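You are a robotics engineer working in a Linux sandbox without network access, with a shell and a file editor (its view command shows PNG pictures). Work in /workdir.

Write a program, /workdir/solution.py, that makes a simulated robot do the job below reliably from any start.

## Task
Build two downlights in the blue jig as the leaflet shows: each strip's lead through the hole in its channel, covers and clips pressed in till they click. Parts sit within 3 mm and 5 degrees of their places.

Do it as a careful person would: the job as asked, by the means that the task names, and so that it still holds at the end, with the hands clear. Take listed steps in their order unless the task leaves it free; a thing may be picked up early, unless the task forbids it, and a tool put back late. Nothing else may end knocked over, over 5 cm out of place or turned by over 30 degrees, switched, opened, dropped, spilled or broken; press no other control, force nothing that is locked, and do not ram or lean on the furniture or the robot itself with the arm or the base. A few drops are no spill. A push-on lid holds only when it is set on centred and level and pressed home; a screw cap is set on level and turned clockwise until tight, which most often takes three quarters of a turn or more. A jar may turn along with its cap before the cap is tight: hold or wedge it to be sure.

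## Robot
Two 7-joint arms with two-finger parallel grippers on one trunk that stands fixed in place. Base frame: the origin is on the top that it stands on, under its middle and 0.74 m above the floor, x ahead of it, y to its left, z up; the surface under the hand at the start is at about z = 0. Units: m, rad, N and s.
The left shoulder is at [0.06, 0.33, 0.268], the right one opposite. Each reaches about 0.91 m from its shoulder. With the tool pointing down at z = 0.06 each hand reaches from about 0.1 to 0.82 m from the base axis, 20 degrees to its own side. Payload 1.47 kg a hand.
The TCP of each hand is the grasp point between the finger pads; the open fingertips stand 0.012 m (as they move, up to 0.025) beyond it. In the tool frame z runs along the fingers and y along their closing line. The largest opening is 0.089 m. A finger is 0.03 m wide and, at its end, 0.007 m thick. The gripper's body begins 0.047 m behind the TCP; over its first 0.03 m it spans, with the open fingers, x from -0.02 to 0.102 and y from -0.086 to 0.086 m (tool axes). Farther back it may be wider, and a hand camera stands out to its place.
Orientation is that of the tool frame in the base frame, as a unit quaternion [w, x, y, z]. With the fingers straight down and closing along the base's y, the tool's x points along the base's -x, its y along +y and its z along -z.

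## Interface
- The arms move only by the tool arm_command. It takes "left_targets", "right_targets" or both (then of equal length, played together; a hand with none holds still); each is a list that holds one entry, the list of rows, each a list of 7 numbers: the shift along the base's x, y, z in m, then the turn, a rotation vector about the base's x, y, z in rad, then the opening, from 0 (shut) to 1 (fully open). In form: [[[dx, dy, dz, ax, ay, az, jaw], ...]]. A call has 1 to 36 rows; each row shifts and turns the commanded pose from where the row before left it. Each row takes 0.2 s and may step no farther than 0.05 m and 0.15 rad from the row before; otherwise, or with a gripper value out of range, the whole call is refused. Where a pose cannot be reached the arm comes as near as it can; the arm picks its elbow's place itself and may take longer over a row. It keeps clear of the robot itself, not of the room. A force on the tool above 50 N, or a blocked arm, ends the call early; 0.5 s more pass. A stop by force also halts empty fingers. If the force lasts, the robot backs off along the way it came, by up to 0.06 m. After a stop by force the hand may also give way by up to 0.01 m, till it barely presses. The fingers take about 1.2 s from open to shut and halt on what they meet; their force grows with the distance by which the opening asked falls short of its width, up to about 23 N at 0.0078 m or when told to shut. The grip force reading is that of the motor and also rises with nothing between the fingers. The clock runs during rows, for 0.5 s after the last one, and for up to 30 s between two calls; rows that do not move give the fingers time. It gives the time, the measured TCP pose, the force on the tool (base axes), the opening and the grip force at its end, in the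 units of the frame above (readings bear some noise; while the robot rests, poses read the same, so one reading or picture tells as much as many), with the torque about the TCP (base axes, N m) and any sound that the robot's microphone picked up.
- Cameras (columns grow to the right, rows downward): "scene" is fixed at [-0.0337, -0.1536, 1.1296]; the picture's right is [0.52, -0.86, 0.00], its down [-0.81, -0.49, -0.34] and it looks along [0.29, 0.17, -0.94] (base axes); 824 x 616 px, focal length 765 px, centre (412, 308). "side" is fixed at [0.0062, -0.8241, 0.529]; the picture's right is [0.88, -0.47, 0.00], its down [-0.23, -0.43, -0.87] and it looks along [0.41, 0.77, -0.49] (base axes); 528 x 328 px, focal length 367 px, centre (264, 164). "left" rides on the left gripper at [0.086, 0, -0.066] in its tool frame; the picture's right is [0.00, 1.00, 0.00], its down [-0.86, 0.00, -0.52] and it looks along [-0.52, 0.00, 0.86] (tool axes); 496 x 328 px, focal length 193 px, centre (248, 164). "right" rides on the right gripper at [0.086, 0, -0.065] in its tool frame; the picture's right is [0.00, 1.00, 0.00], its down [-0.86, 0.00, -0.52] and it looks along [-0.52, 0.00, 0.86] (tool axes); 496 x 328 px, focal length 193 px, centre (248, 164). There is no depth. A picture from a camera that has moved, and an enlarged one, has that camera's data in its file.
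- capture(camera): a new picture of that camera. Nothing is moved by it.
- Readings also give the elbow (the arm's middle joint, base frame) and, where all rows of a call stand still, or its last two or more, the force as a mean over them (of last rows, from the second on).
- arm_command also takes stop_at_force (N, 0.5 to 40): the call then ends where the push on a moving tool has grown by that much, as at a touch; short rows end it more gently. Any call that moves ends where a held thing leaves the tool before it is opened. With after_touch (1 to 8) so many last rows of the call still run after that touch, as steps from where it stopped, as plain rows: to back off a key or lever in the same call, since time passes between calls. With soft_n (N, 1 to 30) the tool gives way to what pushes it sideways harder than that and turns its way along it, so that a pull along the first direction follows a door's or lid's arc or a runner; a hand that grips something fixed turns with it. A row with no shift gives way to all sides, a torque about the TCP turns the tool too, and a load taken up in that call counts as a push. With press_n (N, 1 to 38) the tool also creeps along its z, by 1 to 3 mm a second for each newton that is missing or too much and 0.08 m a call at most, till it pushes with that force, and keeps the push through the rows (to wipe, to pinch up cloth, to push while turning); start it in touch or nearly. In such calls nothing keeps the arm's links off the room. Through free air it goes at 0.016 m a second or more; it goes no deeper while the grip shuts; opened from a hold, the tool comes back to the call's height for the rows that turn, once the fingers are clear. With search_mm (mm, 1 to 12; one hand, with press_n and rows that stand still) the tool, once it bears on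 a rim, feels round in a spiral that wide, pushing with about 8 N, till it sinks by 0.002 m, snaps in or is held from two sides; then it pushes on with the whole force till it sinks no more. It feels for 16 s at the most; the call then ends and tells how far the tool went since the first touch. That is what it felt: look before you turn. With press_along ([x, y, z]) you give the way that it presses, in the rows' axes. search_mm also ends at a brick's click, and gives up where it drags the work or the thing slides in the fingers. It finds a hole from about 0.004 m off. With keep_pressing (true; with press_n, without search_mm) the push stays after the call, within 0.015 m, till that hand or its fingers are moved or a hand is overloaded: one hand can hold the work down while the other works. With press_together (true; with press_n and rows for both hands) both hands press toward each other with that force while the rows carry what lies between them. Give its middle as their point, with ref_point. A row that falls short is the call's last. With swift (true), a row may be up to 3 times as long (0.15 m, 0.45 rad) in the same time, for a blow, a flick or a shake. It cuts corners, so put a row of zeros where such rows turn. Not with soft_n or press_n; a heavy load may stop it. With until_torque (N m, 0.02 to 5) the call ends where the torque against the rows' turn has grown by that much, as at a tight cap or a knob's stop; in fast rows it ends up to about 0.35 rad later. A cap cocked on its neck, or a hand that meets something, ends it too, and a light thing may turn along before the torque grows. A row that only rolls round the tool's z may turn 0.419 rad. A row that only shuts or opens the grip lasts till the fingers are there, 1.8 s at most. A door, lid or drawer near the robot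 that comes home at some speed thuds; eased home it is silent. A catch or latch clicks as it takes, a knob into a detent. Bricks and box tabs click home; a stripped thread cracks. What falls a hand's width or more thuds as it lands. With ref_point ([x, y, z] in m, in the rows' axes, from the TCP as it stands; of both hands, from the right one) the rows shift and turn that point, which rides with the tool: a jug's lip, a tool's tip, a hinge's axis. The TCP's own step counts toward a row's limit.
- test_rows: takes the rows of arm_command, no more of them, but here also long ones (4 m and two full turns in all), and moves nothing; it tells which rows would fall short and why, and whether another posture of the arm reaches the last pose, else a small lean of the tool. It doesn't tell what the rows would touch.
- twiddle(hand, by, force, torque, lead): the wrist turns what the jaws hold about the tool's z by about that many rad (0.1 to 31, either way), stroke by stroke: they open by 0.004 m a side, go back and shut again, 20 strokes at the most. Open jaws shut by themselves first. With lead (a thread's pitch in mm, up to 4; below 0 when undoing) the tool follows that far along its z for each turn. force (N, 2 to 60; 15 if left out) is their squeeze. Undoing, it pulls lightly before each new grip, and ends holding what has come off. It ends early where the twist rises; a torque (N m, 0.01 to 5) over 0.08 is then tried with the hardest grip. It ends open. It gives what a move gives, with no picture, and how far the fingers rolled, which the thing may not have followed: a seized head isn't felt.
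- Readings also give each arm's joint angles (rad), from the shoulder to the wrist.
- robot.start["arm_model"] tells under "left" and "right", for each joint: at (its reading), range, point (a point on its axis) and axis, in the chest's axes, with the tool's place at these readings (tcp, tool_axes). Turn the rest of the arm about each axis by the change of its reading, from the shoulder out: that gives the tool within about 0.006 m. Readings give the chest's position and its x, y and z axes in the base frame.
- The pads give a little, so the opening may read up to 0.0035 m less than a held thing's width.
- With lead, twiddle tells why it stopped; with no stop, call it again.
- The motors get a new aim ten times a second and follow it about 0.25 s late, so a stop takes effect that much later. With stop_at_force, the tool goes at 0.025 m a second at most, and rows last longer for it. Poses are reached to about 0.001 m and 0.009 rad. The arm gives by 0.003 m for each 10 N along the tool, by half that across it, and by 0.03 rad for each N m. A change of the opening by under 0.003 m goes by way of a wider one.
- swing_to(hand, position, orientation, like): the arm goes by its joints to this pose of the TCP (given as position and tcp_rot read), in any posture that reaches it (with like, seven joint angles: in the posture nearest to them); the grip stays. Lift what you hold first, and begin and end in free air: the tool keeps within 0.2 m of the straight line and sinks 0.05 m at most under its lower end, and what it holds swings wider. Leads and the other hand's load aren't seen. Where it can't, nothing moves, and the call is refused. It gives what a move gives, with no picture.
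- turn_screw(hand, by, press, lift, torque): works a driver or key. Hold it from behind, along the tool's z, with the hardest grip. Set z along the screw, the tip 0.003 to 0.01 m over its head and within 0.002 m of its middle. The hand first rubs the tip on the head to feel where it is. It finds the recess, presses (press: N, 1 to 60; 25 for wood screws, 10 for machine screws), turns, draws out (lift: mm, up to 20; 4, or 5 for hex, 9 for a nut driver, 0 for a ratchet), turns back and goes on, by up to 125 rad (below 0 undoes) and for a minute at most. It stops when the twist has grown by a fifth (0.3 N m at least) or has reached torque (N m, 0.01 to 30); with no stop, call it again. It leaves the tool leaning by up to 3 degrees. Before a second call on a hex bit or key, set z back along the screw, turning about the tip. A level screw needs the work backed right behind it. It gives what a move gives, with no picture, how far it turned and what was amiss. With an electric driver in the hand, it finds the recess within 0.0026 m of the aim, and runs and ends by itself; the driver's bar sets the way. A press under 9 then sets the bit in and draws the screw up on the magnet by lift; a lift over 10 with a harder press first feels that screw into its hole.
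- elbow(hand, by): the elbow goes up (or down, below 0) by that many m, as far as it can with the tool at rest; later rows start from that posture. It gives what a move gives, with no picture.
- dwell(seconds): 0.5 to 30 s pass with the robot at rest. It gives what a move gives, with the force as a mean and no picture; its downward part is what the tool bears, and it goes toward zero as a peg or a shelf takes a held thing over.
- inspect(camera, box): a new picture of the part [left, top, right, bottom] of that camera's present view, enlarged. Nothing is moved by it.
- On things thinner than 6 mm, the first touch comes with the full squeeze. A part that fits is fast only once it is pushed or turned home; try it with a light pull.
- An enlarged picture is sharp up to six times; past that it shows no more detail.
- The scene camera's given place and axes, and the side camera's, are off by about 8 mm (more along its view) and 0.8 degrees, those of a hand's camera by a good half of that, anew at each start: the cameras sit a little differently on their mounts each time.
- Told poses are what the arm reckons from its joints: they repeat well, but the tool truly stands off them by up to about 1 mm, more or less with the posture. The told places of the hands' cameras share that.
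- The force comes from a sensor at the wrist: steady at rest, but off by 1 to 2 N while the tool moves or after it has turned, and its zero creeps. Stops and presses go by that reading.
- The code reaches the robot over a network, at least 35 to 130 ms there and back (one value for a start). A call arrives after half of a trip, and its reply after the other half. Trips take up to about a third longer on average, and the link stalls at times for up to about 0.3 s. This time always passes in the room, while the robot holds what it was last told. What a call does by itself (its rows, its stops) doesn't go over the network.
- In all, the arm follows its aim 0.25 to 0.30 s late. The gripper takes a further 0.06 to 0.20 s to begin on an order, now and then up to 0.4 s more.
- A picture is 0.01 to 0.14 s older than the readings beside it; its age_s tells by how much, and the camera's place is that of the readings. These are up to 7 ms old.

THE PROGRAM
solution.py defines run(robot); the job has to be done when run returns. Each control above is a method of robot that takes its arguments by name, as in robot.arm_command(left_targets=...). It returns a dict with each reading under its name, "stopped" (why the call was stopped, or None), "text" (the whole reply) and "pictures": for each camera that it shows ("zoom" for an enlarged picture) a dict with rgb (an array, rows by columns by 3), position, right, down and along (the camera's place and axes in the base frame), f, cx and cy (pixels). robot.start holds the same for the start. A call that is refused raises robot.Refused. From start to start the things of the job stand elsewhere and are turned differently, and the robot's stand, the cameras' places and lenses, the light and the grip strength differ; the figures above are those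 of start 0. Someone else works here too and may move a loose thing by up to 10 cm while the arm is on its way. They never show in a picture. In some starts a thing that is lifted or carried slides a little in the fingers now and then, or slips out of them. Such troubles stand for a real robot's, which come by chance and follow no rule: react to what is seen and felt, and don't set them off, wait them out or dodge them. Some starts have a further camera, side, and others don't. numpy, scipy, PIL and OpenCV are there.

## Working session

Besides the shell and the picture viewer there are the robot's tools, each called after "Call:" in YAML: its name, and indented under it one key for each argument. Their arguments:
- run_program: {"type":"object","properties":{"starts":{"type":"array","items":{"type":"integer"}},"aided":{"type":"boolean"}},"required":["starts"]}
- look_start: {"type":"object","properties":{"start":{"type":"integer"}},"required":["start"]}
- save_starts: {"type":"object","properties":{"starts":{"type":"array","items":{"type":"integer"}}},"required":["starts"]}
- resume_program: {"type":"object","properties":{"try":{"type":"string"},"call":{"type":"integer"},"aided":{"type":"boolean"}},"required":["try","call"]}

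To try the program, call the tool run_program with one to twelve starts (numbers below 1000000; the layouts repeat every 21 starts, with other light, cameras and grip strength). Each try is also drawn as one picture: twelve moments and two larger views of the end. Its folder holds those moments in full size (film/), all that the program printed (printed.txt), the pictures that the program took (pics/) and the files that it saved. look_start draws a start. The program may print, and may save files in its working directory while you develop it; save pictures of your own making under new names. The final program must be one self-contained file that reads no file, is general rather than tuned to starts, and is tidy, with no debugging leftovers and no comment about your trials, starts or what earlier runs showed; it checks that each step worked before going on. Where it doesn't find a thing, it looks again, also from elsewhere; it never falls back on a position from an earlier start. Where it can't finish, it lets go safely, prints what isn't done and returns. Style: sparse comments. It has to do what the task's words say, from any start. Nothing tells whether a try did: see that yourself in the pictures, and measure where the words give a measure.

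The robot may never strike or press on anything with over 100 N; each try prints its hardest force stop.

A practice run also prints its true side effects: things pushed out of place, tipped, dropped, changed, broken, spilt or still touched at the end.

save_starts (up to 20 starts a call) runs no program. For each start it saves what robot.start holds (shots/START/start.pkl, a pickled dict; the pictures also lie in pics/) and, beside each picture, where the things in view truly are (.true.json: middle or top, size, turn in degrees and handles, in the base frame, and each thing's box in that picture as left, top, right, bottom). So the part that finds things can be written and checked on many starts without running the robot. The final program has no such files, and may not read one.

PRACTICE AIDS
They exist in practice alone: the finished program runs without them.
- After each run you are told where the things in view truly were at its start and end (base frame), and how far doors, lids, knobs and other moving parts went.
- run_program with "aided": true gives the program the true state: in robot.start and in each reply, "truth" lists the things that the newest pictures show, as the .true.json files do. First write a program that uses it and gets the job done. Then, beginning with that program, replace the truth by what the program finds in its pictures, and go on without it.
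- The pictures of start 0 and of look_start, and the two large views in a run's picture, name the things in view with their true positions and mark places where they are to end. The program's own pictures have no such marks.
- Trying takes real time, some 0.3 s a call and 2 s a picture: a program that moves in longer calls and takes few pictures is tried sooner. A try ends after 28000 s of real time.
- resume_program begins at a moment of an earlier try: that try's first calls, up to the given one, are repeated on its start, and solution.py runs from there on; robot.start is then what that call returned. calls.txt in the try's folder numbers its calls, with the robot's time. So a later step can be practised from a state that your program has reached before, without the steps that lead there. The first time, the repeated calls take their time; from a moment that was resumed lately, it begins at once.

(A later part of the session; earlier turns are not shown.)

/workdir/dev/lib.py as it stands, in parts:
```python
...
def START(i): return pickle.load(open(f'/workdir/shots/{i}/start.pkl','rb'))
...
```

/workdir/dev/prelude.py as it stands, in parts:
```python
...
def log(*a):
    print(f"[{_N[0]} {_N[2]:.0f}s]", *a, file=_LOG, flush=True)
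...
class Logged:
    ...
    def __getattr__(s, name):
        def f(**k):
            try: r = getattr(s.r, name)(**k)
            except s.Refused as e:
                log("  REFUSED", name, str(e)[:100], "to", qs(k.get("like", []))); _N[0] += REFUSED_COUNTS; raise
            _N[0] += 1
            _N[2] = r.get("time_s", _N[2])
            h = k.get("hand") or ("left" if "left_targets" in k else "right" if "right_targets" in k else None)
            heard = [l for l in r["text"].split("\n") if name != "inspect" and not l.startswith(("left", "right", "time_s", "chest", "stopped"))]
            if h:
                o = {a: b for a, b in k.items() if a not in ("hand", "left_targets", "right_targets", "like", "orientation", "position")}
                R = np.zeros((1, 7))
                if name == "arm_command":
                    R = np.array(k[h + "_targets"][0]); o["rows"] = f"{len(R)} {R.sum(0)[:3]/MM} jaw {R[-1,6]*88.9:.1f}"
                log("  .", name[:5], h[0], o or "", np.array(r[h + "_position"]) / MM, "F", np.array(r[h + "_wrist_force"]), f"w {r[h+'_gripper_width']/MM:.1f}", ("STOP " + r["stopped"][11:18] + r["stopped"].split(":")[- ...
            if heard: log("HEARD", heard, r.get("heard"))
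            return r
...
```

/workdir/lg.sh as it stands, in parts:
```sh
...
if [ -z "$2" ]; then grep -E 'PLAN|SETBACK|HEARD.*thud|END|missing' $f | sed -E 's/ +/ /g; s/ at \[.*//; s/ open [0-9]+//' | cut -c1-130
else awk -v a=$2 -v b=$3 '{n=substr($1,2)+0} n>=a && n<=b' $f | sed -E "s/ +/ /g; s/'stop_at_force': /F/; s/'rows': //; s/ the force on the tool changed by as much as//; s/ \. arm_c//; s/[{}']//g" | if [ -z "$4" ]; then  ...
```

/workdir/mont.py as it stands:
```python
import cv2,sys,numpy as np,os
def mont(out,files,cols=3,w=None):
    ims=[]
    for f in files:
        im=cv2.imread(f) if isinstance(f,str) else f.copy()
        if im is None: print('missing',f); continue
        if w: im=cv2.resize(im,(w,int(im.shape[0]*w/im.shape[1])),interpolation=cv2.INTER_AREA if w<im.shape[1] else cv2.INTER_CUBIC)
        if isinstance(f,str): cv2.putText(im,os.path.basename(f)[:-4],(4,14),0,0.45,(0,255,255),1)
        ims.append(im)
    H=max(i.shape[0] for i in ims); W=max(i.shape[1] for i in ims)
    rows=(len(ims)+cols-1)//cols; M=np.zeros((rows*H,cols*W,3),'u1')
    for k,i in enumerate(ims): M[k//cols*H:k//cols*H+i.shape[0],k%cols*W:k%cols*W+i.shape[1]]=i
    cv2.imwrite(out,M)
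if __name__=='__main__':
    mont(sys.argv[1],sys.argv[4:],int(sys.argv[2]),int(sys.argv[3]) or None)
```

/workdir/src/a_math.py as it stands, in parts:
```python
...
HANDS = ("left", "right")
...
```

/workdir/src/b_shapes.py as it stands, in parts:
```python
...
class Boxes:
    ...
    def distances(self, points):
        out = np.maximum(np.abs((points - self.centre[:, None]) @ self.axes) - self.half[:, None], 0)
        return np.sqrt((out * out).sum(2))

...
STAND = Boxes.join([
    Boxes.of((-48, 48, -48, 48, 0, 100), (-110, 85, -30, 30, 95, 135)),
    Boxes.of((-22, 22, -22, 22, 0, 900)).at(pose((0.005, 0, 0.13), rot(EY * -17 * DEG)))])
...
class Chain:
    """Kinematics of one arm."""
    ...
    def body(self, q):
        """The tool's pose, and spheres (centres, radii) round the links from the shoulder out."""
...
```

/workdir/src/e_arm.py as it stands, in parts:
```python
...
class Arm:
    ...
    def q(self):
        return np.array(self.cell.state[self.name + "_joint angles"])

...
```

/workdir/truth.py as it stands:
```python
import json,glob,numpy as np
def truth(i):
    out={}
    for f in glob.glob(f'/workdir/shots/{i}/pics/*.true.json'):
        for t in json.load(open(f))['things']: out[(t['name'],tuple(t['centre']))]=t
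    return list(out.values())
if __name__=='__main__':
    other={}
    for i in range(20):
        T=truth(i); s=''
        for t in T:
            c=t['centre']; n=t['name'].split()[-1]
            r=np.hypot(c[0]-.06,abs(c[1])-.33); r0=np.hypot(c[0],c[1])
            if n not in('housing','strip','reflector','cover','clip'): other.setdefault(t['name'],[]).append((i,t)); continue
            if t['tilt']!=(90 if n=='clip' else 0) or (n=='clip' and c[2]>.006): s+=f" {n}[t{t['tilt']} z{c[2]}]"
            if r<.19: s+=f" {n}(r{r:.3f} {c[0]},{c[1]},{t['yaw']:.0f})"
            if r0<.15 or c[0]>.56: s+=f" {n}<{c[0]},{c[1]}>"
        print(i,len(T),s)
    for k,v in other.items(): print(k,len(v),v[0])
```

Call:
run_program:
  starts: [63,65,67,68,69,70,72,74,75,78,79,80]

```text
start 63: the program ran to its end; ended at 1949 s after 1255 calls; force stops 0; side effects: none; picture: runs/017_start63/film.png
truly, at the start (base frame, m): downlight housing middle [0.257, 0.404, 0.024], turned -1.0 degrees; wired led strip middle [0.508, 0.367, 0.02], turned 89.0 degrees; channel reflector middle [0.182, -0.139, 0.011], turned -120.0 degrees; wired led strip middle [0.491, 0.582, 0.02], turned 121.0 degrees; channel reflector middle [0.465, -0.321, 0.011], turned -55.0 degrees; downlight housing middle [0.231, 0.598, 0.024], turned -179.0 degrees; wired led strip middle [0.357, 0.133, 0.03], turned -141.0 degrees; channel reflector middle [0.279, -0.193, 0.011], turned -101.0 degrees; wired led strip middle [0.309, 0.233, 0.024], turned 5.0 degrees; channel reflector middle [0.198, -0.383, 0.011], turned -74.0 degrees; channel cover middle [0.39, -0.065, 0.007], turned -1.0 degrees; spring clip middle [0.275, -0.086, 0.005], turned -111.0 degrees; channel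 cover middle [0.388, -0.163, 0.007], turned -22.0 degrees; spring clip middle [0.378, 0.054, 0.008], turned -168.0 degrees; channel cover middle [0.061, -0.193, 0.007], turned -84.0 degrees; spring clip middle [0.371, 0.013, 0.011], turned -171.0 degrees
truly, at the end (base frame, m): downlight housing middle [0.281, 0.055, 0.054], turned 0.0 degrees; wired led strip middle [0.28, 0.21, 0.036], turned -180.0 degrees; channel reflector middle [0.281, 0.029, 0.067], turned 180.0 degrees; wired led strip middle [0.281, 0.08, 0.036], turned -180.0 degrees; channel reflector middle [0.281, 0.081, 0.067], turned 0.0 degrees; downlight housing middle [0.281, 0.185, 0.054], turned 180.0 degrees; wired led strip middle [0.281, 0.158, 0.036], turned 180.0 degrees; channel reflector middle [0.281, 0.158, 0.067], turned 0.0 degrees; wired led strip middle [0.281, 0.029, 0.036], turned 0.0 degrees; channel reflector middle [0.28, 0.21, 0.067], turned 0.0 degrees; channel cover middle [0.281, 0.081, 0.079], turned 0.0 degrees; spring clip middle [0.238, -0.108, 0.005], turned -180.0 degrees; channel cover middle [0.281, 0.159, 0.079], turned 0.0 degrees; spring clip middle [0.363, 0.055, 0.057], turned -180.0 degrees; channel cover middle [0.281, 0.211, 0.079], turned 180.0 degrees; spring clip middle [0.363, 0.184, 0.057], turned -179.0 degrees
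Trying again: the strip slipped out of its grip.
Trying again: the right arm found no way.
Trying again: the strip is not seen where it was set down.
Trying again: the right arm found no way.
Trying again: the right arm found no way.
Trying again: the left arm found no way.
Trying again: the right arm found no way.
Trying again: the left arm found no way.
Trying again: the left arm found no way.
Trying again: the right arm found no way.
Not fitted: 2 x clip.
                      ^^^^^^^^^^^^^^^^^^^^^^^^^^^^^^^^^^^^^
RuntimeError: enough setbacks

start 65: the program ran to its end; ended at 2459 s after 2194 calls; force stops 0; side effects: none; picture: runs/017_start65/film.png
truly, at the start (base frame, m): downlight housing middle [0.267, 0.263, 0.024], turned -2.0 degrees; wired led strip middle [0.587, 0.294, 0.02], turned -103.0 degrees; channel reflector middle [0.126, -0.054, 0.011], turned 125.0 degrees; wired led strip middle [0.49, 0.329, 0.034], turned 0.0 degrees; channel reflector middle [0.211, -0.183, 0.011], turned 13.0 degrees; downlight housing middle [0.316, 0.471, 0.024], turned -133.0 degrees; wired led strip middle [0.526, 0.459, 0.02], turned -84.0 degrees; channel reflector middle [0.325, -0.292, 0.011], turned -38.0 degrees; wired led strip middle [0.345, 0.115, 0.03], turned -65.0 degrees; channel reflector middle [0.436, -0.461, 0.011], turned -149.0 degrees; channel cover middle [0.439, -0.153, 0.007], turned -2.0 degrees; spring clip middle [0.434, -0.059, 0.005], turned 178.0 degrees; channel cover middle [0.181, -0.4, 0.007], turned 175.0 degrees; spring clip middle [0.309, -0.204, 0.005], turned -173.0 degrees; channel cover middle [0.465, -0.256, 0.007], turned 107.0 degrees; spring clip middle [0.422, 0.062, 0.011], turned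 -174.0 degrees
truly, at the end (base frame, m): downlight housing middle [0.331, -0.045, 0.054], turned 0.0 degrees; wired led strip middle [0.331, -0.071, 0.036], turned -180.0 degrees; channel reflector middle [0.331, -0.071, 0.067], turned 180.0 degrees; wired led strip middle [0.33, 0.111, 0.036], turned 0.0 degrees; channel reflector middle [0.331, 0.111, 0.081], turned 0.0 degrees; downlight housing middle [0.33, 0.085, 0.054], turned -180.0 degrees; wired led strip middle [0.331, -0.019, 0.036], turned 180.0 degrees; channel reflector middle [0.33, -0.019, 0.067], turned 0.0 degrees; wired led strip middle [0.33, 0.059, 0.036], turned 0.0 degrees; channel reflector middle [0.331, 0.059, 0.067], turned -180.0 degrees; channel cover middle [0.439, -0.153, 0.007], turned -2.0 degrees; spring clip middle [0.434, -0.059, 0.005], turned 178.0 degrees; channel cover middle [0.181, -0.4, 0.007], turned 175.0 degrees; spring clip middle [0.309, -0.204, 0.005], turned -173.0 degrees; channel cover middle [0.465, -0.256, 0.007], turned 107.0 degrees; spring clip middle [0.16, 0.067, 0.005], turned 176.0 degrees
Trying again: the clip has turned in the fingers.
Trying again: the reflector is not seen where it was set down.
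Trying again: no reflector can be taken.
Trying again: no reflector can be taken.
Trying again: no reflector can be taken.
Trying again: no reflector can be taken.
Trying again: no reflector can be taken.
Trying again: no reflector can be taken.
Trying again: no reflector can be taken.
Trying again: no reflector can be taken.
Not fitted: 1 x reflector, 4 x cover, 4 x clip.
                      ^^^^^^^^^^^^^^^^^^^^^^^^^^^^^^^^^^^^^
RuntimeError: enough setbacks

start 67: the program ran to its end; ended at 1258 s after 884 calls; force stops 0; side effects: none; picture: runs/017_start67/film.png
truly, at the start (base frame, m): downlight housing middle [0.305, 0.395, 0.024], turned 1.0 degrees; wired led strip middle [0.437, 0.609, 0.02], turned -61.0 degrees; channel reflector middle [0.134, 0.166, 0.011], turned 78.0 degrees; wired led strip middle [0.4, 0.31, 0.02], turned -168.0 degrees; channel reflector middle [0.197, -0.097, 0.011], turned 1.0 degrees; downlight housing middle [0.208, 0.559, 0.024], turned -81.0 degrees; wired led strip middle [0.49, 0.431, 0.034], turned 0.0 degrees; channel reflector middle [0.181, -0.253, 0.011], turned 81.0 degrees; wired led strip middle [0.305, 0.19, 0.03], turned 39.0 degrees; channel reflector middle [0.297, -0.25, 0.011], turned -58.0 degrees; channel cover middle [0.417, -0.001, 0.007], turned 30.0 degrees; spring clip middle [0.625, 0.47, 0.005], turned 138.0 degrees; channel cover middle [0.42, -0.093, 0.007], turned 1.0 degrees; spring clip middle [0.491, 0.065, 0.005], turned 173.0 degrees; channel cover middle [0.456, -0.161, 0.007], turned -1.0 degrees; spring clip middle [0.514, 0.163, 0.005], turned -76.0 degrees
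truly, at the end (base frame, m): downlight housing middle [0.329, 0.235, 0.054], turned 0.0 degrees; wired led strip middle [0.33, 0.131, 0.036], turned -179.0 degrees; channel reflector middle [0.33, 0.131, 0.067], turned -180.0 degrees; wired led strip middle [0.331, 0.079, 0.036], turned -179.0 degrees; channel reflector middle [0.329, 0.261, 0.067], turned 0.0 degrees; downlight housing middle [0.33, 0.105, 0.054], turned -180.0 degrees; wired led strip middle [0.329, 0.209, 0.036], turned 0.0 degrees; channel reflector middle [0.331, 0.079, 0.067], turned 0.0 degrees; wired led strip middle [0.33, 0.26, 0.036], turned -180.0 degrees; channel reflector middle [0.329, 0.209, 0.067], turned 0.0 degrees; channel cover middle [0.329, 0.261, 0.079], turned 0.0 degrees; spring clip middle [0.412, 0.106, 0.057], turned -179.0 degrees; channel cover middle [0.33, 0.079, 0.079], turned 0.0 degrees; spring clip middle [0.248, 0.104, 0.057], turned 1.0 degrees; channel cover middle [0.329, 0.209, 0.079], turned 0.0 degrees; spring clip middle [0.247, 0.235, 0.057], turned 179.0 degrees
Trying again: the fingers did not get to the housing.
Trying again: the left arm found no way.
Trying again: no clip can be taken.
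Trying again: the fingers did not shut on the clip.
Both downlights are built.

start 68: the program ran to its end; ended at 1512 s after 1109 calls; force stops 1, the hardest at 50 N; side effects: none; picture: runs/017_start68/film.png
truly, at the start (base frame, m): downlight housing middle [0.301, 0.396, 0.024], turned 1.0 degrees; wired led strip middle [0.478, 0.52, 0.034], turned 7.0 degrees; channel reflector middle [0.106, -0.047, 0.011], turned 115.0 degrees; wired led strip middle [0.519, 0.602, 0.02], turned -149.0 degrees; channel reflector middle [0.246, -0.055, 0.011], turned -32.0 degrees; downlight housing middle [0.074, 0.531, 0.024], turned 33.0 degrees; wired led strip middle [0.328, 0.28, 0.03], turned -161.0 degrees; channel reflector middle [0.27, -0.163, 0.011], turned -36.0 degrees; wired led strip middle [0.5, 0.385, 0.013], turned 98.0 degrees; channel reflector middle [0.271, -0.314, 0.011], turned 39.0 degrees; channel cover middle [0.441, -0.024, 0.007], turned -3.0 degrees; spring clip middle [0.516, 0.192, 0.005], turned 0.0 degrees; channel cover middle [0.452, -0.088, 0.007], turned -4.0 degrees; spring clip middle [0.123, 0.101, 0.005], turned -94.0 degrees; channel cover middle [0.437, -0.161, 0.007], turned -1.0 degrees; spring clip middle [0.465, 0.026, 0.005], turned -174.0 degrees
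truly, at the end (base frame, m): downlight housing middle [0.28, 0.333, 0.051], turned -30.0 degrees; wired led strip middle [0.331, 0.131, 0.036], turned 0.0 degrees; channel reflector middle [0.331, 0.131, 0.067], turned 180.0 degrees; wired led strip middle [0.268, 0.316, 0.073], turned 150.0 degrees; channel reflector middle [0.288, 0.347, 0.026], turned -30.0 degrees; downlight housing middle [0.33, 0.105, 0.054], turned 0.0 degrees; wired led strip middle [0.273, 0.321, 0.021], turned 150.0 degrees; channel reflector middle [0.283, 0.342, 0.077], turned -30.0 degrees; wired led strip middle [0.33, 0.08, 0.036], turned -180.0 degrees; channel reflector middle [0.331, 0.08, 0.067], turned 0.0 degrees; channel cover middle [0.294, 0.358, 0.028], turned -30.0 degrees; spring clip middle [0.412, 0.105, 0.057], turned 179.0 degrees; channel cover middle [0.33, 0.131, 0.079], turned 0.0 degrees; spring clip middle [0.352, 0.294, 0.053], turned 150.0 degrees; channel cover middle [0.33, 0.079, 0.079], turned 0.0 degrees; spring clip middle [0.248, 0.105, 0.057], turned 0.0 degrees
Trying again: the cover is not where it was seen.
Trying again: no clip can be taken.
Trying again: no clip can be taken.
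Trying again: no clip can be taken.
Trying again: stopped (left hand): the force on the tool passed its limit at 50 N (the readings are from after the stop); the commanded pose is now the measured one.
Trying again: the clip slipped out of its grip.
Trying again: no clip can be taken.
Trying again: the clip is not seen where it was set down.
Trying again: the clip did not go home.
Trying again: the left arm found no way.
Not fitted: 1 x clip.
                      ^^^^^^^^^^^^^^^^^^^^^^^^^^^^^^^^^^^^^
RuntimeError: enough setbacks

start 69: the program ran to its end; ended at 2104 s after 1335 calls; force stops 0; side effects: none; picture: runs/017_start69/film.png
truly, at the start (base frame, m): downlight housing middle [0.25, 0.267, 0.024], turned -26.0 degrees; wired led strip middle [0.549, 0.407, 0.02], turned 102.0 degrees; channel reflector middle [0.197, -0.106, 0.011], turned -2.0 degrees; wired led strip middle [0.454, 0.468, 0.02], turned -2.0 degrees; channel reflector middle [0.187, -0.221, 0.011], turned 2.0 degrees; downlight housing middle [0.276, 0.521, 0.024], turned -168.0 degrees; wired led strip middle [0.463, 0.335, 0.034], turned -3.0 degrees; channel reflector middle [0.222, -0.429, 0.011], turned -176.0 degrees; wired led strip middle [0.245, 0.06, 0.03], turned 55.0 degrees; channel reflector middle [0.247, -0.33, 0.011], turned -13.0 degrees; channel cover middle [0.391, -0.104, 0.007], turned 13.0 degrees; spring clip middle [0.408, -0.04, 0.005], turned 4.0 degrees; channel cover middle [0.354, -0.222, 0.007], turned -84.0 degrees; spring clip middle [0.469, 0.124, 0.01], turned 176.0 degrees; channel cover middle [0.508, -0.278, 0.007], turned -179.0 degrees; spring clip middle [0.369, -0.004, 0.013], turned 180.0 degrees
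truly, at the end (base frame, m): downlight housing middle [0.28, 0.005, 0.054], turned 0.0 degrees; wired led strip middle [0.28, -0.021, 0.036], turned 0.0 degrees; channel reflector middle [0.28, 0.109, 0.067], turned 0.0 degrees; wired led strip middle [0.281, 0.109, 0.036], turned 1.0 degrees; channel reflector middle [0.281, 0.161, 0.067], turned 1.0 degrees; downlight housing middle [0.28, 0.135, 0.054], turned -180.0 degrees; wired led strip middle [0.28, 0.161, 0.036], turned 1.0 degrees; channel reflector middle [0.28, -0.021, 0.067], turned -180.0 degrees; wired led strip middle [0.28, 0.031, 0.036], turned 0.0 degrees; channel reflector middle [0.28, 0.031, 0.067], turned 0.0 degrees; channel cover middle [0.279, 0.031, 0.079], turned 0.0 degrees; spring clip middle [0.362, 0.005, 0.057], turned -179.0 degrees; channel cover middle [0.28, 0.161, 0.079], turned 0.0 degrees; spring clip middle [0.198, 0.005, 0.057], turned 0.0 degrees; channel cover middle [0.281, 0.109, 0.079], turned 180.0 degrees; spring clip middle [0.362, 0.136, 0.057], turned -179.0 degrees
Trying again: the clip has turned in the fingers.
Trying again: the clip is not seen where it was set down.
Trying again: the right arm found no way.
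Trying again: the left arm found no way.
Trying again: the left arm found no way.
Trying again: the right arm found no way.
Trying again: the right arm found no way.
Trying again: the right arm found no way.
Trying again: the right arm found no way.
Both downlights are built.

start 70: the program ran to its end; ended at 2123 s after 1879 calls; force stops 0; side effects: none; picture: runs/017_start70/film.png
truly, at the start (base frame, m): downlight housing middle [0.304, 0.294, 0.024], turned 19.0 degrees; wired led strip middle [0.473, 0.22, 0.02], turned -97.0 degrees; channel reflector middle [0.155, -0.083, 0.011], turned 93.0 degrees; wired led strip middle [0.437, 0.048, 0.005], turned 92.0 degrees; channel reflector middle [0.26, -0.294, 0.011], turned 129.0 degrees; downlight housing middle [0.319, 0.473, 0.024], turned -180.0 degrees; wired led strip middle [0.493, 0.341, 0.034], turned 1.0 degrees; channel reflector middle [0.143, -0.455, 0.011], turned -14.0 degrees; wired led strip middle [0.501, 0.483, 0.02], turned -162.0 degrees; channel reflector middle [0.392, -0.324, 0.011], turned -156.0 degrees; channel cover middle [0.326, -0.148, 0.007], turned 174.0 degrees; spring clip middle [0.439, -0.178, 0.005], turned -17.0 degrees; channel cover middle [0.378, -0.459, 0.007], turned 93.0 degrees; spring clip middle [0.146, 0.129, 0.005], turned 30.0 degrees; channel cover middle [0.546, -0.332, 0.007], turned 87.0 degrees; spring clip middle [0.427, -0.046, 0.008], turned -180.0 degrees
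truly, at the end (base frame, m): downlight housing middle [0.33, -0.045, 0.054], turned 0.0 degrees; wired led strip middle [0.33, -0.019, 0.036], turned 0.0 degrees; channel reflector middle [0.331, -0.071, 0.067], turned 0.0 degrees; wired led strip middle [0.33, -0.072, 0.036], turned 0.0 degrees; channel reflector middle [0.33, -0.019, 0.067], turned 0.0 degrees; downlight housing middle [0.33, 0.085, 0.054], turned 180.0 degrees; wired led strip middle [0.33, 0.111, 0.036], turned 0.0 degrees; channel reflector middle [0.331, 0.111, 0.067], turned 0.0 degrees; wired led strip middle [0.33, 0.058, 0.036], turned 180.0 degrees; channel reflector middle [0.33, 0.059, 0.067], turned 180.0 degrees; channel cover middle [0.321, -0.187, 0.007], turned -135.0 degrees; spring clip middle [0.439, -0.178, 0.005], turned -17.0 degrees; channel cover middle [0.378, -0.459, 0.007], turned 93.0 degrees; spring clip middle [0.146, 0.129, 0.005], turned 30.0 degrees; channel cover middle [0.546, -0.332, 0.007], turned 87.0 degrees; spring clip middle [0.18, 0.052, 0.005], turned 175.0 degrees
Trying again: the right arm found no way.
Trying again: the reflector is not seen where it was set down.
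Trying again: no reflector can be taken.
Trying again: no reflector can be taken.
Trying again: no reflector can be taken.
Trying again: no reflector can be taken.
Trying again: no reflector can be taken.
Trying again: no reflector can be taken.
Trying again: no reflector can be taken.
Trying again: no reflector can be taken.
Not fitted: 1 x reflector, 4 x cover, 4 x clip.
                      ^^^^^^^^^^^^^^^^^^^^^^^^^^^^^^^^^^^^^
RuntimeError: enough setbacks

start 72: the program ran to its end; ended at 2109 s after 1361 calls; force stops 0; side effects: none; picture: runs/017_start72/film.png
truly, at the start (base frame, m): downlight housing middle [0.266, 0.347, 0.024], turned -4.0 degrees; wired led strip middle [0.502, 0.541, 0.02], turned 109.0 degrees; channel reflector middle [0.096, 0.12, 0.011], turned -149.0 degrees; wired led strip middle [0.443, 0.552, 0.02], turned 87.0 degrees; channel reflector middle [0.185, -0.059, 0.011], turned -1.0 degrees; downlight housing middle [0.23, 0.523, 0.024], turned 172.0 degrees; wired led strip middle [0.442, 0.331, 0.013], turned 82.0 degrees; channel reflector middle [0.159, -0.188, 0.011], turned -96.0 degrees; wired led strip middle [0.283, 0.138, 0.03], turned 115.0 degrees; channel reflector middle [0.263, -0.18, 0.011], turned 171.0 degrees; channel cover middle [0.404, -0.066, 0.007], turned 7.0 degrees; spring clip middle [0.142, 0.392, 0.005], turned -85.0 degrees; channel cover middle [0.378, -0.393, 0.007], turned -13.0 degrees; spring clip middle [0.201, 0.111, 0.015], turned -172.0 degrees; channel cover middle [0.21, -0.373, 0.007], turned -25.0 degrees; spring clip middle [0.342, -0.013, 0.014], turned 90.0 degrees
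truly, at the end (base frame, m): downlight housing middle [0.281, 0.055, 0.054], turned 0.0 degrees; wired led strip middle [0.281, 0.028, 0.036], turned 0.0 degrees; wired led strip middle [0.281, 0.08, 0.036], turned 0.0 degrees; channel reflector middle [0.28, 0.081, 0.067], turned 0.0 degrees; downlight housing middle [0.28, 0.185, 0.054], turned 180.0 degrees; wired led strip middle [0.281, 0.21, 0.036], turned 180.0 degrees; channel reflector middle [0.28, 0.211, 0.067], turned 180.0 degrees; wired led strip middle [0.281, 0.159, 0.036], turned 179.0 degrees; channel reflector middle [0.281, 0.159, 0.067], turned 180.0 degrees; channel cover middle [0.281, 0.081, 0.079], turned 0.0 degrees; spring clip middle [0.22, -0.092, 0.005], turned 0.0 degrees; channel cover middle [0.28, 0.159, 0.079], turned 0.0 degrees; spring clip middle [0.362, 0.184, 0.057], turned 178.0 degrees; channel cover middle [0.281, 0.211, 0.079], turned 0.0 degrees; spring clip middle [0.342, -0.013, 0.014], turned 90.0 degrees; channel cover middle [0.281, 0.029, 0.079], turned -180.0 degrees
Trying again: the left arm found no way.
Trying again: the right arm found no way.
Trying again: the left arm found no way.
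Trying again: the left arm found no way.
Trying again: the right arm found no way.
Trying again: the right arm found no way.
Trying again: the right arm found no way.
Trying again: the left arm found no way.
Trying again: the right arm found no way.
Trying again: the left arm found no way.
Not fitted: 2 x clip.
                      ^^^^^^^^^^^^^^^^^^^^^^^^^^^^^^^^^^^^^
RuntimeError: enough setbacks

start 74: the program ran to its end; ended at 1765 s after 1300 calls; force stops 0; side effects: none; picture: runs/017_start74/film.png
truly, at the start (base frame, m): downlight housing middle [0.234, 0.264, 0.024], turned 11.0 degrees; wired led strip middle [0.42, 0.469, 0.02], turned -91.0 degrees; channel reflector middle [0.139, -0.161, 0.011], turned 36.0 degrees; wired led strip middle [0.519, 0.497, 0.02], turned 47.0 degrees; channel reflector middle [0.441, -0.429, 0.011], turned -167.0 degrees; downlight housing middle [0.232, 0.492, 0.024], turned -164.0 degrees; wired led strip middle [0.309, 0.098, 0.03], turned -133.0 degrees; channel reflector middle [0.257, -0.244, 0.011], turned 1.0 degrees; wired led strip middle [0.394, 0.221, 0.008], turned 50.0 degrees; channel reflector middle [0.286, -0.321, 0.011], turned 25.0 degrees; channel cover middle [0.448, -0.121, 0.007], turned 4.0 degrees; spring clip middle [0.301, -0.108, 0.005], turned 9.0 degrees; channel cover middle [0.411, -0.183, 0.007], turned 3.0 degrees; spring clip middle [0.234, 0.016, 0.008], turned -14.0 degrees; channel cover middle [0.439, -0.264, 0.007], turned 0.0 degrees; spring clip middle [0.479, 0.207, 0.005], turned -107.0 degrees
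truly, at the end (base frame, m): downlight housing middle [0.331, 0.005, 0.054], turned 0.0 degrees; wired led strip middle [0.331, 0.031, 0.036], turned 180.0 degrees; channel reflector middle [0.331, 0.031, 0.067], turned 0.0 degrees; wired led strip middle [0.33, 0.161, 0.036], turned -180.0 degrees; channel reflector middle [0.33, 0.109, 0.067], turned -179.0 degrees; downlight housing middle [0.33, 0.135, 0.054], turned -179.0 degrees; wired led strip middle [0.331, -0.021, 0.036], turned 180.0 degrees; channel reflector middle [0.33, 0.161, 0.067], turned 1.0 degrees; wired led strip middle [0.33, 0.109, 0.036], turned -180.0 degrees; channel reflector middle [0.33, -0.021, 0.067], turned 0.0 degrees; channel cover middle [0.33, 0.161, 0.079], turned 1.0 degrees; spring clip middle [0.413, 0.005, 0.057], turned -180.0 degrees; channel cover middle [0.331, 0.031, 0.079], turned 0.0 degrees; spring clip middle [0.248, 0.134, 0.057], turned 0.0 degrees; channel cover middle [0.33, -0.021, 0.079], turned -1.0 degrees; spring clip middle [0.412, 0.136, 0.057], turned -179.0 degrees
Trying again: the clip is not seen where it was set down.
Trying again: the strip slipped out of its grip.
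Trying again: the clip is not seen where it was set down.
Trying again: the left arm found no way.
Trying again: the left arm found no way.
Trying again: the left arm found no way.
Both downlights are built.

start 75: the program ran to its end; ended at 104 s after 112 calls; force stops 0; side effects: none; picture: runs/017_start75/film.png
truly, at the start (base frame, m): downlight housing middle [0.201, 0.168, 0.025], turned 132.0 degrees; wired led strip middle [0.495, 0.091, 0.02], turned 79.0 degrees; channel reflector middle [0.122, -0.038, 0.011], turned -135.0 degrees; wired led strip middle [0.408, 0.083, 0.03], turned -95.0 degrees; channel reflector middle [0.207, -0.265, 0.011], turned 7.0 degrees; downlight housing middle [0.249, 0.423, 0.024], turned 127.0 degrees; wired led strip middle [0.38, -0.017, 0.03], turned 8.0 degrees; channel reflector middle [0.264, -0.367, 0.011], turned 32.0 degrees; wired led strip middle [0.519, 0.411, 0.02], turned 78.0 degrees; channel reflector middle [0.069, -0.43, 0.011], turned -13.0 degrees; channel cover middle [0.453, -0.219, 0.007], turned 0.0 degrees; spring clip middle [0.464, -0.162, 0.005], turned 19.0 degrees; channel cover middle [0.485, -0.43, 0.007], turned 168.0 degrees; spring clip middle [0.609, 0.16, 0.005], turned 169.0 degrees; channel cover middle [0.42, -0.322, 0.007], turned 129.0 degrees; spring clip middle [0.357, -0.187, 0.005], turned -96.0 degrees
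truly, at the end (base frame, m): downlight housing middle [0.201, 0.168, 0.025], turned 132.0 degrees; wired led strip middle [0.495, 0.091, 0.02], turned 79.0 degrees; channel reflector middle [0.122, -0.038, 0.011], turned -135.0 degrees; wired led strip middle [0.408, 0.083, 0.03], turned -95.0 degrees; channel reflector middle [0.207, -0.265, 0.011], turned 7.0 degrees; downlight housing middle [0.249, 0.423, 0.024], turned 127.0 degrees; wired led strip middle [0.38, -0.017, 0.03], turned 8.0 degrees; channel reflector middle [0.264, -0.367, 0.011], turned 32.0 degrees; wired led strip middle [0.519, 0.411, 0.02], turned 78.0 degrees; channel reflector middle [0.069, -0.43, 0.011], turned -13.0 degrees; channel cover middle [0.453, -0.219, 0.007], turned 0.0 degrees; spring clip middle [0.464, -0.162, 0.005], turned 19.0 degrees; channel cover middle [0.485, -0.43, 0.007], turned 168.0 degrees; spring clip middle [0.609, 0.16, 0.005], turned 169.0 degrees; channel cover middle [0.42, -0.322, 0.007], turned 129.0 degrees; spring clip middle [0.357, -0.187, 0.005], turned -96.0 degrees
Stopped: the right camera could not be calibrated on the jig.
Not fitted: 2 x housing, 4 x strip, 4 x reflector, 4 x cover, 4 x clip.

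start 78: the program ran to its end; ended at 1700 s after 1176 calls; force stops 0; side effects: none; picture: runs/017_start78/film.png
truly, at the start (base frame, m): downlight housing middle [0.312, 0.392, 0.024], turned 14.0 degrees; wired led strip middle [0.482, 0.529, 0.02], turned -108.0 degrees; channel reflector middle [0.154, 0.057, 0.011], turned 140.0 degrees; wired led strip middle [0.508, 0.299, 0.02], turned 79.0 degrees; channel reflector middle [0.348, -0.409, 0.011], turned -154.0 degrees; downlight housing middle [0.244, 0.602, 0.024], turned 71.0 degrees; wired led strip middle [0.434, 0.15, 0.01], turned 59.0 degrees; channel reflector middle [0.107, -0.174, 0.011], turned 30.0 degrees; wired led strip middle [0.3, 0.187, 0.03], turned 20.0 degrees; channel reflector middle [0.213, -0.251, 0.011], turned 88.0 degrees; channel cover middle [0.441, -0.068, 0.007], turned -4.0 degrees; spring clip middle [0.391, -0.022, 0.009], turned 76.0 degrees; channel cover middle [0.406, -0.146, 0.007], turned 21.0 degrees; spring clip middle [0.166, 0.149, 0.005], turned -45.0 degrees; channel cover middle [0.552, -0.224, 0.007], turned 1.0 degrees; spring clip middle [0.241, -0.07, 0.005], turned -156.0 degrees
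truly, at the end (base frame, m): downlight housing middle [0.33, 0.185, 0.054], turned 0.0 degrees; wired led strip middle [0.33, 0.211, 0.036], turned -180.0 degrees; channel reflector middle [0.331, 0.211, 0.067], turned -180.0 degrees; wired led strip middle [0.33, 0.029, 0.036], turned 0.0 degrees; channel reflector middle [0.33, 0.081, 0.067], turned 0.0 degrees; downlight housing middle [0.329, 0.055, 0.054], turned 180.0 degrees; wired led strip middle [0.33, 0.159, 0.036], turned 1.0 degrees; channel reflector middle [0.331, 0.159, 0.067], turned 0.0 degrees; wired led strip middle [0.33, 0.081, 0.036], turned 0.0 degrees; channel cover middle [0.329, 0.081, 0.079], turned 0.0 degrees; spring clip middle [0.248, 0.185, 0.057], turned -179.0 degrees; channel cover middle [0.33, 0.159, 0.079], turned 0.0 degrees; spring clip middle [0.412, 0.185, 0.057], turned 179.0 degrees; channel cover middle [0.33, 0.211, 0.079], turned 0.0 degrees; spring clip middle [0.411, 0.054, 0.057], turned 178.0 degrees; channel cover middle [0.329, 0.029, 0.079], turned 0.0 degrees
Trying again: the reflector is not where it was seen.
Trying again: the fingers did not shut on the reflector.
Trying again: the clip is not where it was seen.
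Trying again: the clip is not seen where it was set down.
Trying again: the fingers did not shut on the clip.
Trying again: the right arm found no way.
Both downlights are built.

start 79: the program ran to its end; ended at 1970 s after 1322 calls; force stops 0; side effects: none; picture: runs/017_start79/film.png
truly, at the start (base frame, m): downlight housing middle [0.351, 0.326, 0.024], turned -3.0 degrees; wired led strip middle [0.395, 0.531, 0.02], turned 163.0 degrees; channel reflector middle [0.291, -0.11, 0.011], turned 9.0 degrees; wired led strip middle [0.609, 0.35, 0.02], turned -74.0 degrees; channel reflector middle [0.263, -0.196, 0.011], turned 7.0 degrees; downlight housing middle [0.158, 0.516, 0.024], turned -78.0 degrees; wired led strip middle [0.206, 0.146, 0.005], turned 94.0 degrees; channel reflector middle [0.199, -0.266, 0.011], turned 7.0 degrees; wired led strip middle [0.545, 0.471, 0.02], turned -131.0 degrees; channel reflector middle [0.19, -0.394, 0.011], turned 72.0 degrees; channel cover middle [0.449, -0.108, 0.007], turned -4.0 degrees; spring clip middle [0.433, -0.011, 0.005], turned 66.0 degrees; channel cover middle [0.426, -0.175, 0.007], turned -3.0 degrees; spring clip middle [0.455, 0.216, 0.005], turned -89.0 degrees; channel cover middle [0.426, -0.255, 0.007], turned -4.0 degrees; spring clip middle [0.204, 0.002, 0.005], turned 83.0 degrees
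truly, at the end (base frame, m): downlight housing middle [0.33, 0.135, 0.054], turned 0.0 degrees; wired led strip middle [0.33, 0.161, 0.036], turned 179.0 degrees; channel reflector middle [0.33, 0.109, 0.067], turned 0.0 degrees; wired led strip middle [0.33, 0.031, 0.036], turned -1.0 degrees; channel reflector middle [0.331, -0.021, 0.067], turned 0.0 degrees; downlight housing middle [0.331, 0.005, 0.054], turned 180.0 degrees; channel reflector middle [0.331, 0.031, 0.067], turned 0.0 degrees; wired led strip middle [0.331, 0.109, 0.036], turned 180.0 degrees; channel reflector middle [0.33, 0.161, 0.067], turned 0.0 degrees; channel cover middle [0.331, 0.031, 0.079], turned 0.0 degrees; spring clip middle [0.248, 0.135, 0.057], turned 0.0 degrees; channel cover middle [0.331, -0.021, 0.079], turned 0.0 degrees; spring clip middle [0.148, 0.027, 0.005], turned -120.0 degrees; channel cover middle [0.33, 0.109, 0.079], turned 0.0 degrees; spring clip middle [0.413, 0.005, 0.057], turned -180.0 degrees; channel cover middle [0.33, 0.161, 0.079], turned 0.0 degrees
Trying again: the reflector is not where it was seen.
Trying again: the right arm found no way.
Trying again: the left arm found no way.
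Trying again: the left arm found no way.
Trying again: the right arm found no way.
Trying again: the left arm found no way.
Trying again: the left arm found no way.
Trying again: the right arm found no way.
Trying again: the right arm found no way.
Trying again: the left arm found no way.
Not fitted: 1 x clip.
                      ^^^^^^^^^^^^^^^^^^^^^^^^^^^^^^^^^^^^^
RuntimeError: enough setbacks

start 80: the program ran to its end; ended at 1514 s after 986 calls; force stops 0; side effects: none; picture: runs/017_start80/film.png
truly, at the start (base frame, m): downlight housing middle [0.255, 0.195, 0.024], turned 1.0 degrees; wired led strip middle [0.44, 0.327, 0.034], turned 0.0 degrees; channel reflector middle [0.256, -0.499, 0.011], turned -26.0 degrees; wired led strip middle [0.482, 0.411, 0.02], turned 137.0 degrees; channel reflector middle [0.192, -0.261, 0.011], turned 25.0 degrees; downlight housing middle [0.231, 0.354, 0.024], turned 12.0 degrees; wired led strip middle [0.44, 0.231, 0.034], turned 0.0 degrees; channel reflector middle [0.241, -0.369, 0.011], turned 1.0 degrees; wired led strip middle [0.431, 0.145, 0.009], turned -74.0 degrees; channel reflector middle [0.239, -0.423, 0.011], turned -2.0 degrees; channel cover middle [0.392, -0.193, 0.007], turned -164.0 degrees; spring clip middle [0.152, 0.099, 0.005], turned 43.0 degrees; channel cover middle [0.37, -0.29, 0.007], turned 0.0 degrees; spring clip middle [0.294, 0.1, 0.015], turned -114.0 degrees; channel cover middle [0.382, -0.359, 0.007], turned 1.0 degrees; spring clip middle [0.193, -0.024, 0.015], turned 0.0 degrees
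truly, at the end (base frame, m): downlight housing middle [0.28, 0.035, 0.054], turned -180.0 degrees; wired led strip middle [0.281, 0.061, 0.036], turned 0.0 degrees; channel reflector middle [0.281, 0.009, 0.067], turned 0.0 degrees; wired led strip middle [0.28, -0.069, 0.036], turned -180.0 degrees; channel reflector middle [0.28, 0.061, 0.067], turned 0.0 degrees; downlight housing middle [0.281, -0.095, 0.054], turned 0.0 degrees; wired led strip middle [0.281, 0.01, 0.036], turned 0.0 degrees; channel reflector middle [0.281, -0.069, 0.067], turned 0.0 degrees; wired led strip middle [0.281, -0.121, 0.036], turned 0.0 degrees; channel reflector middle [0.281, -0.12, 0.067], turned 0.0 degrees; channel cover middle [0.281, -0.121, 0.079], turned -180.0 degrees; spring clip middle [0.363, -0.095, 0.057], turned 180.0 degrees; channel cover middle [0.281, -0.069, 0.079], turned 0.0 degrees; spring clip middle [0.199, -0.095, 0.057], turned 0.0 degrees; channel cover middle [0.28, 0.009, 0.079], turned -1.0 degrees; spring clip middle [0.362, 0.035, 0.057], turned 179.0 degrees
Trying again: the clip did not go home.
Trying again: the fingers did not get to the housing.
Trying again: the right arm found no way.
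Trying again: the left arm found no way.
Both downlights are built.
```

```bash
cd /workdir
for r in 63 69 72 79 74; do grep -B3 "SETBACK.*found no way" runs/017_start$r/log.txt | grep -v "^--\|dwell" | sed -E "s/ +/ /g; s/'stop_at_force': /F/; s/'rows': //; s/F \[[^]]*\]//; s/swing_to it found no way there; nothing moved//" | awk '/SETBACK/{print prev2" || "prev} {prev2=prev; prev=$0}' | cut -c1-230 | head -7; echo; done
```

```text
[220 266s] HEARD ['head pan, tilt: [0.197, 1.127]'] None || [220 266s] REFUSED  to q=-0.10,0.22,-0.01,2.18,0.54,1.58,-2.71
[727 1028s] HEARD ['head pan, tilt: [0.197, 1.127]'] None || [727 1028s] REFUSED  to q=-0.57,-0.09,-0.01,2.52,0.69,1.33,-2.54
[733 1054s] . arm_c r {'18 [ 0.3 -0.2 313.9] jaw 34.1'} [ 360.1 -216.4 344.9]  w 34.5 q=0.68,-0.15,0.13,1.99,-0.56,1.91,2.34 || [733 1054s] HEARD ['head pan, tilt: [0.197, 1.127]'] None
[931 1421s] HEARD ['head pan, tilt: [0.197, 1.127]'] None || [931 1421s] REFUSED  to q=1.44,-0.53,0.03,2.83,-0.62,0.90,1.88
[1002 1538s] HEARD ['head pan, tilt: [0.197, 1.127]'] None || [1002 1538s] REFUSED  to q=1.48,-0.13,0.02,2.47,-0.66,0.87,1.95
[1075 1667s] HEARD ['head pan, tilt: [0.197, 1.127]'] None || [1075 1667s] REFUSED  to q=1.44,-0.54,0.03,2.83,-0.62,0.90,1.87
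[1151 1802s] HEARD ['head pan, tilt: [0.197, 1.127]'] None || [1151 1802s] REFUSED  to q=1.37,-0.57,0.02,2.81,-0.45,0.89,1.67

[823 1204s] . swing r [298.7 -28.8 277.8]  w 20.1 q=0.62,-0.71,0.02,2.77,1.16,0.75,-1.75 || [823 1204s] REFUSED  to q=1.45,-0.31,0.03,2.65,-0.65,0.87,1.91
[886 1321s] . swing l [141. 57.9 230.3]  w 20.1 q=0.78,-0.48,0.05,2.55,0.57,1.42,-0.29 || [886 1321s] REFUSED  to q=1.39,-0.35,0.02,2.64,-0.48,0.85,1.75
[959 1453s] . swing l [145.7 44.6 256.7]  w 20.1 q=0.82,-0.59,0.04,2.56,0.58,1.35,-0.26 || [959 1453s] REFUSED  to q=1.38,-0.35,0.02,2.64,-0.48,0.85,1.75
[1028 1573s] . swing r [300. -28.5 277.8]  w 20.1 q=0.59,-0.69,0.02,2.76,1.17,0.79,-1.76 || [1028 1573s] REFUSED  to q=1.45,-0.31,0.03,2.65,-0.65,0.86,1.90
[1094 1696s] . swing r [137.8 -53.5 244.1]  w 20.1 q=0.88,-0.59,0.03,2.57,0.51,1.35,-0.20 || [1094 1696s] REFUSED  to q=1.45,-0.31,0.03,2.65,-0.66,0.86,1.91
[1159 1819s] . swing r [298.5 -28.5 276.7]  w 20.1 q=0.60,-0.70,0.02,2.77,1.18,0.77,-1.78 || [1159 1819s] REFUSED  to q=1.45,-0.31,0.03,2.65,-0.65,0.86,1.90
[1225 1942s] . swing r [299.1 -31.7 328.1]  w 20.1 q=0.47,-0.75,0.04,2.70,1.18,0.96,-1.70 || [1225 1942s] REFUSED  to q=1.45,-0.32,0.03,2.65,-0.65,0.87,1.90

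[680 1010s] . swing l [299.6 28.4 276.1]  w 20.2 q=0.59,-0.70,0.02,2.77,1.19,0.77,-1.77 || [680 1010s] REFUSED  to q=1.42,-0.59,0.04,2.86,-0.62,0.88,1.82
[751 1130s] . swing r [299.8 -29.4 275.5]  w 20.2 q=0.50,-0.63,0.04,2.71,1.16,0.92,-1.70 || [751 1130s] REFUSED  to q=1.47,-0.10,0.02,2.43,-0.64,0.89,1.96
[825 1252s] . swing l [127.7 83.5 241.9]  w 20.2 q=0.83,-0.68,0.04,2.62,0.49,1.43,-0.20 || [825 1252s] REFUSED  to q=1.42,-0.58,0.04,2.86,-0.62,0.88,1.82
[894 1365s] . swing l [132.7 62.8 258.7]  w 20.2 q=0.81,-0.71,0.02,2.63,0.59,1.38,-0.32 || [894 1365s] REFUSED  to q=1.35,-0.61,0.02,2.84,-0.45,0.87,1.61
[968 1496s] . swing r [150.7 -24.7 249.6]  w 20.2 q=0.89,-0.47,0.04,2.47,0.52,1.33,-0.17 || [968 1496s] REFUSED  to q=1.48,-0.09,0.02,2.43,-0.64,0.90,1.96
[1036 1609s] . swing r [150.4 -42.1 221.7]  w 20.2 q=0.86,-0.37,0.04,2.46,0.50,1.39,-0.18 || [1036 1609s] REFUSED  to q=1.47,-0.10,0.02,2.43,-0.64,0.90,1.96
[1105 1730s] . swing r [300.2 -28.4 328.2]  w 20.2 q=0.56,-0.75,0.03,2.68,1.06,0.87,-1.61 || [1105 1730s] REFUSED  to q=1.47,-0.10,0.02,2.43,-0.64,0.89,1.97

[718 1010s] . swing r [176.9 -66.3 238.6]  w 20.1 q=0.75,-0.53,0.06,2.52,0.46,1.38,-0.20 || [718 1010s] REFUSED  to q=1.29,-0.27,0.03,2.62,-0.69,0.79,1.82
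[798 1158s] HEARD ['stops so far: 1'] None || [798 1158s] REFUSED  to q=1.28,-0.32,0.04,2.66,-0.68,0.79,1.80
[873 1275s] HEARD ['stops so far: 1'] None || [873 1275s] REFUSED  to q=1.23,-0.32,0.03,2.64,-0.50,0.77,1.61
[944 1385s] HEARD ['stops so far: 1'] None || [944 1385s] REFUSED  to q=1.35,-0.26,0.03,2.63,-0.84,0.84,1.98
[1013 1494s] HEARD ['stops so far: 1'] None || [1013 1494s] REFUSED  to q=1.23,-0.32,0.03,2.64,-0.50,0.78,1.61
[1081 1598s] HEARD ['stops so far: 1'] None || [1081 1598s] REFUSED  to q=1.34,-0.28,0.04,2.67,-0.85,0.83,2.00
[1151 1719s] HEARD ['stops so far: 1'] None || [1151 1719s] REFUSED  to q=1.36,-0.26,0.03,2.63,-0.83,0.85,1.98

[1052 1403s] . swing l [300.2 29.1 327.2]  w 20.1 q=0.42,-0.68,0.04,2.64,1.16,1.06,-1.60 || [1052 1403s] REFUSED  to q=1.35,-0.28,0.04,2.66,-0.86,0.84,2.01
[1127 1522s] . swing l [162.9 55.1 229.2]  w 20.1 q=0.74,-0.52,0.04,2.58,0.60,1.35,-0.43 || [1127 1522s] REFUSED  to q=1.23,-0.32,0.03,2.63,-0.49,0.78,1.60
[1202 1638s] . swing l [162.1 54.2 229.7]  w 20.1 q=0.74,-0.52,0.04,2.58,0.61,1.35,-0.43 || [1202 1638s] REFUSED  to q=1.23,-0.32,0.03,2.63,-0.50,0.78,1.61
```

```bash
cd /workdir && sed -i 's/"chest", "stopped"))\]/"chest", "stopped", "head", "stops so"))]/' dev/prelude.py && sed -i '/HEARD \[.head pan[^]]*\].\] None/d; /HEARD \[.stops so far: [0-9]*.\] None/d' runs/017*/log.txt && cat > dev/t_refused.py <<'EOF'
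exec(open('dev/lib.py').read())
import re
rows=[]
for f in sorted(glob.glob('runs/01[3-9]*/log.txt')+glob.glob('runs/0[2-9]*/log.txt')):
    s=int(f.split('start')[1].split('/')[0]); ch={n[0]:Chain(START(s%21%20),n) for n in HANDS}
    L=[l for l in open(f) if re.search(r'\. (swing|arm_c) |REFUSED|found no way$',l)]; q={}; jaw={'l':88,'r':88}
    for i,l in enumerate(L):
        if 'SETBACK' in l: continue
        m=re.search(r'\. (swing|arm_c) ([lr]) ',l); qq=re.search(r'q=([-\d.,]+)',l); qq=np.array(eval(qq.group(1))) if qq else None
        if m: h=m.group(2)
        else:
            n=next((x for x in L[i:] if 'REFUSED' not in x),None)
            if n is None: continue
            h=n.split('the ')[1][0] if 'SETBACK' in n else re.search(r'\. (swing|arm_c) ([lr]) ',n).group(2)
        if m and m.group(1)=='arm_c': jaw[h]=float(re.search(r'jaw ([\d.]+)',l).group(1))
        if not m or m.group(1)=='swing': rows.append((f[5:17],not m,h,q.get(h),qq,jaw[h],ch[h],q.get('lr'[h=='l']),ch['lr'[h=='l']]))
        if m and qq is not None: q[h]=qq
if __name__=='__main__':
  out=[]
  for run,ref,h,a,b,j,c,*_ in rows:
    T,C,R=c.body(b); d=STAND.distances(C)-R; k=d.min(0).argmin()
    out.append((d.min(),ref,run,h,k,d[:,k].argmin(),(C[k]*1000).round(),j))
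  out.sort(key=lambda r:r[0]); last=None; n=0
  for r in out:
    key=(r[1],r[2],r[3],round(r[0],2))
    if key!=last and n<45: print(round(r[0]*1000),*r[1:]); n+=1
    last=key
EOF
python3 dev/t_refused.py; python3 - <<'EOF'
import pickle
for i in (0,1,2,3,5,6): 
    s=pickle.load(open(f'/workdir/shots/{i}/start.pkl','rb')); print(i,[ (k,s[k]) for k in s if 'head' in k],list(s['pictures']),s['pictures'][list(s['pictures'])[0]]['position'])
EOF
```

```text
0 [] ['scene', 'right', 'left', 'side'] [-0.0337 -0.1536  1.1296]
1 [] ['scene', 'right', 'left', 'side'] [ 0.2659 -0.162   1.1994]
2 [] ['scene', 'right', 'left', 'side'] [-0.0116 -0.2337  1.1599]
3 [] ['scene', 'right', 'left', 'side'] [-0.1931  0.2094  1.5096]
5 [] ['scene', 'right', 'left', 'side'] [-0.1114  0.0166  1.1326]
6 [] ['scene', 'right', 'left', 'side'] [-0.0458 -0.1325  1.1301]Traceback (most recent call last):
  File "/workdir/dev/t_refused.py", line 14, in <module>
    h=n.split('the ')[1][0] if 'SETBACK' in n else re.search(r'\. (swing|arm_c) ([lr]) ',n).group(2)
                                                   ^^^^^^^^^^^^^^^^^^^^^^^^^^^^^^^^^^^^^^^^^^^^^^
AttributeError: 'NoneType' object has no attribute 'group'
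```

```bash
cd /workdir && sed -i "s/REFUSED|found no way\$'/REFUSED|SETBACK.*found no way\$'/" dev/t_refused.py && python3 dev/t_refused.py
```

```text
1 False 017_start70/ l 6 2 [  9.  45. 376.] 88.9
10 False 013_start29/ l 6 2 [  9.  55. 397.] 88.9
11 False 014_start46/ l 6 2 [-27.  82. 429.] 88.9
12 False 017_start70/ l 6 2 [-26.  82. 430.] 88.9
13 False 015_start46/ l 6 2 [-27.  83. 431.] 88.9
15 False 013_start39/ l 6 2 [-27.  85. 435.] 88.9
18 False 014_start46/ l 6 2 [-25.  87. 438.] 88.9
20 False 017_start70/ l 14 2 [ 28.  53. 327.] 88.9
20 False 015_start46/ l 6 2 [-25.  89. 440.] 88.9
21 False 013_start29/ l 6 2 [-25.  90. 442.] 88.9
21 False 013_start24/ l 6 2 [-24.  90. 442.] 88
22 False 017_start65/ r 5 2 [ -44. -100.  425.] 88.9
22 False 013_start39/ l 6 2 [-27.  92. 444.] 88.9
22 False 014_start43/ l 6 2 [-43.  99. 444.] 88
22 False 015_start43/ l 6 2 [-43.  99. 444.] 88
23 False 015_start55/ l 14 2 [ 18.  58. 362.] 0.0
23 False 017_start65/ r 5 2 [ -41. -100.  427.] 88.9
23 False 013_start42/ r 14 2 [  6.  50. 418.] 88.9
24 False 017_start79/ l 10 2 [-167.  -43.  389.] 32.0
24 False 017_start65/ r 13 2 [ 32.  61. 333.] 88.9
24 False 017_start78/ l 13 2 [ 15. -42. 416.] 30.2
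25 False 017_start65/ r 13 2 [ 33.  61. 333.] 88.9
25 False 017_start69/ l 14 2 [ 18.  15. 407.] 88.9
26 False 015_start43/ r 13 2 [ 24.  32. 400.] 80.0
26 False 013_start35/ l 14 2 [-84.  94. 371.] 32.0
28 False 013_start42/ l 5 2 [-45. 106. 433.] 88.9
28 False 017_start68/ l 6 2 [-45. 105. 450.] 88.9
28 False 017_start70/ l 14 2 [  9. -84. 332.] 88.9
28 False 013_start39/ l 14 2 [ 21. -79. 317.] 88.9
28 False 013_start51/ l 5 2 [-47. 107. 433.] 88.9
29 False 017_start70/ r 5 2 [ -49. -107.  433.] 88.9
29 False 017_start65/ r 14 2 [ 10.  52. 423.] 88.9
30 False 015_start48/ l 14 2 [ 11.  72. 381.] 88.9
31 False 017_start65/ r 14 2 [ 12.  51. 427.] 88.9
31 False 017_start70/ r 6 2 [ -89. -111.  426.] 88.9
31 False 017_start65/ l 14 2 [-20.  72. 488.] 88.9
32 False 013_start29/ l 6 2 [ -5.  87. 447.] 88.9
32 False 017_start70/ l 6 2 [ -0.  85. 445.] 88.9
32 False 013_start35/ l 6 2 [-47. 109. 455.] 88.9
33 False 013_start42/ r 13 2 [ 27.  53. 396.] 88.9
33 False 017_start68/ l 14 2 [ 36.  39. 367.] 88.9
33 False 017_start70/ l 14 2 [ 28.  53. 377.] 88.9
34 False 017_start63/ l 13 2 [ 27. -47. 404.] 34.4
34 False 013_start42/ l 14 2 [ 29.  34. 397.] 88.9
34 False 013_start39/ l 14 2 [ 16. -77. 367.] 0.0
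```

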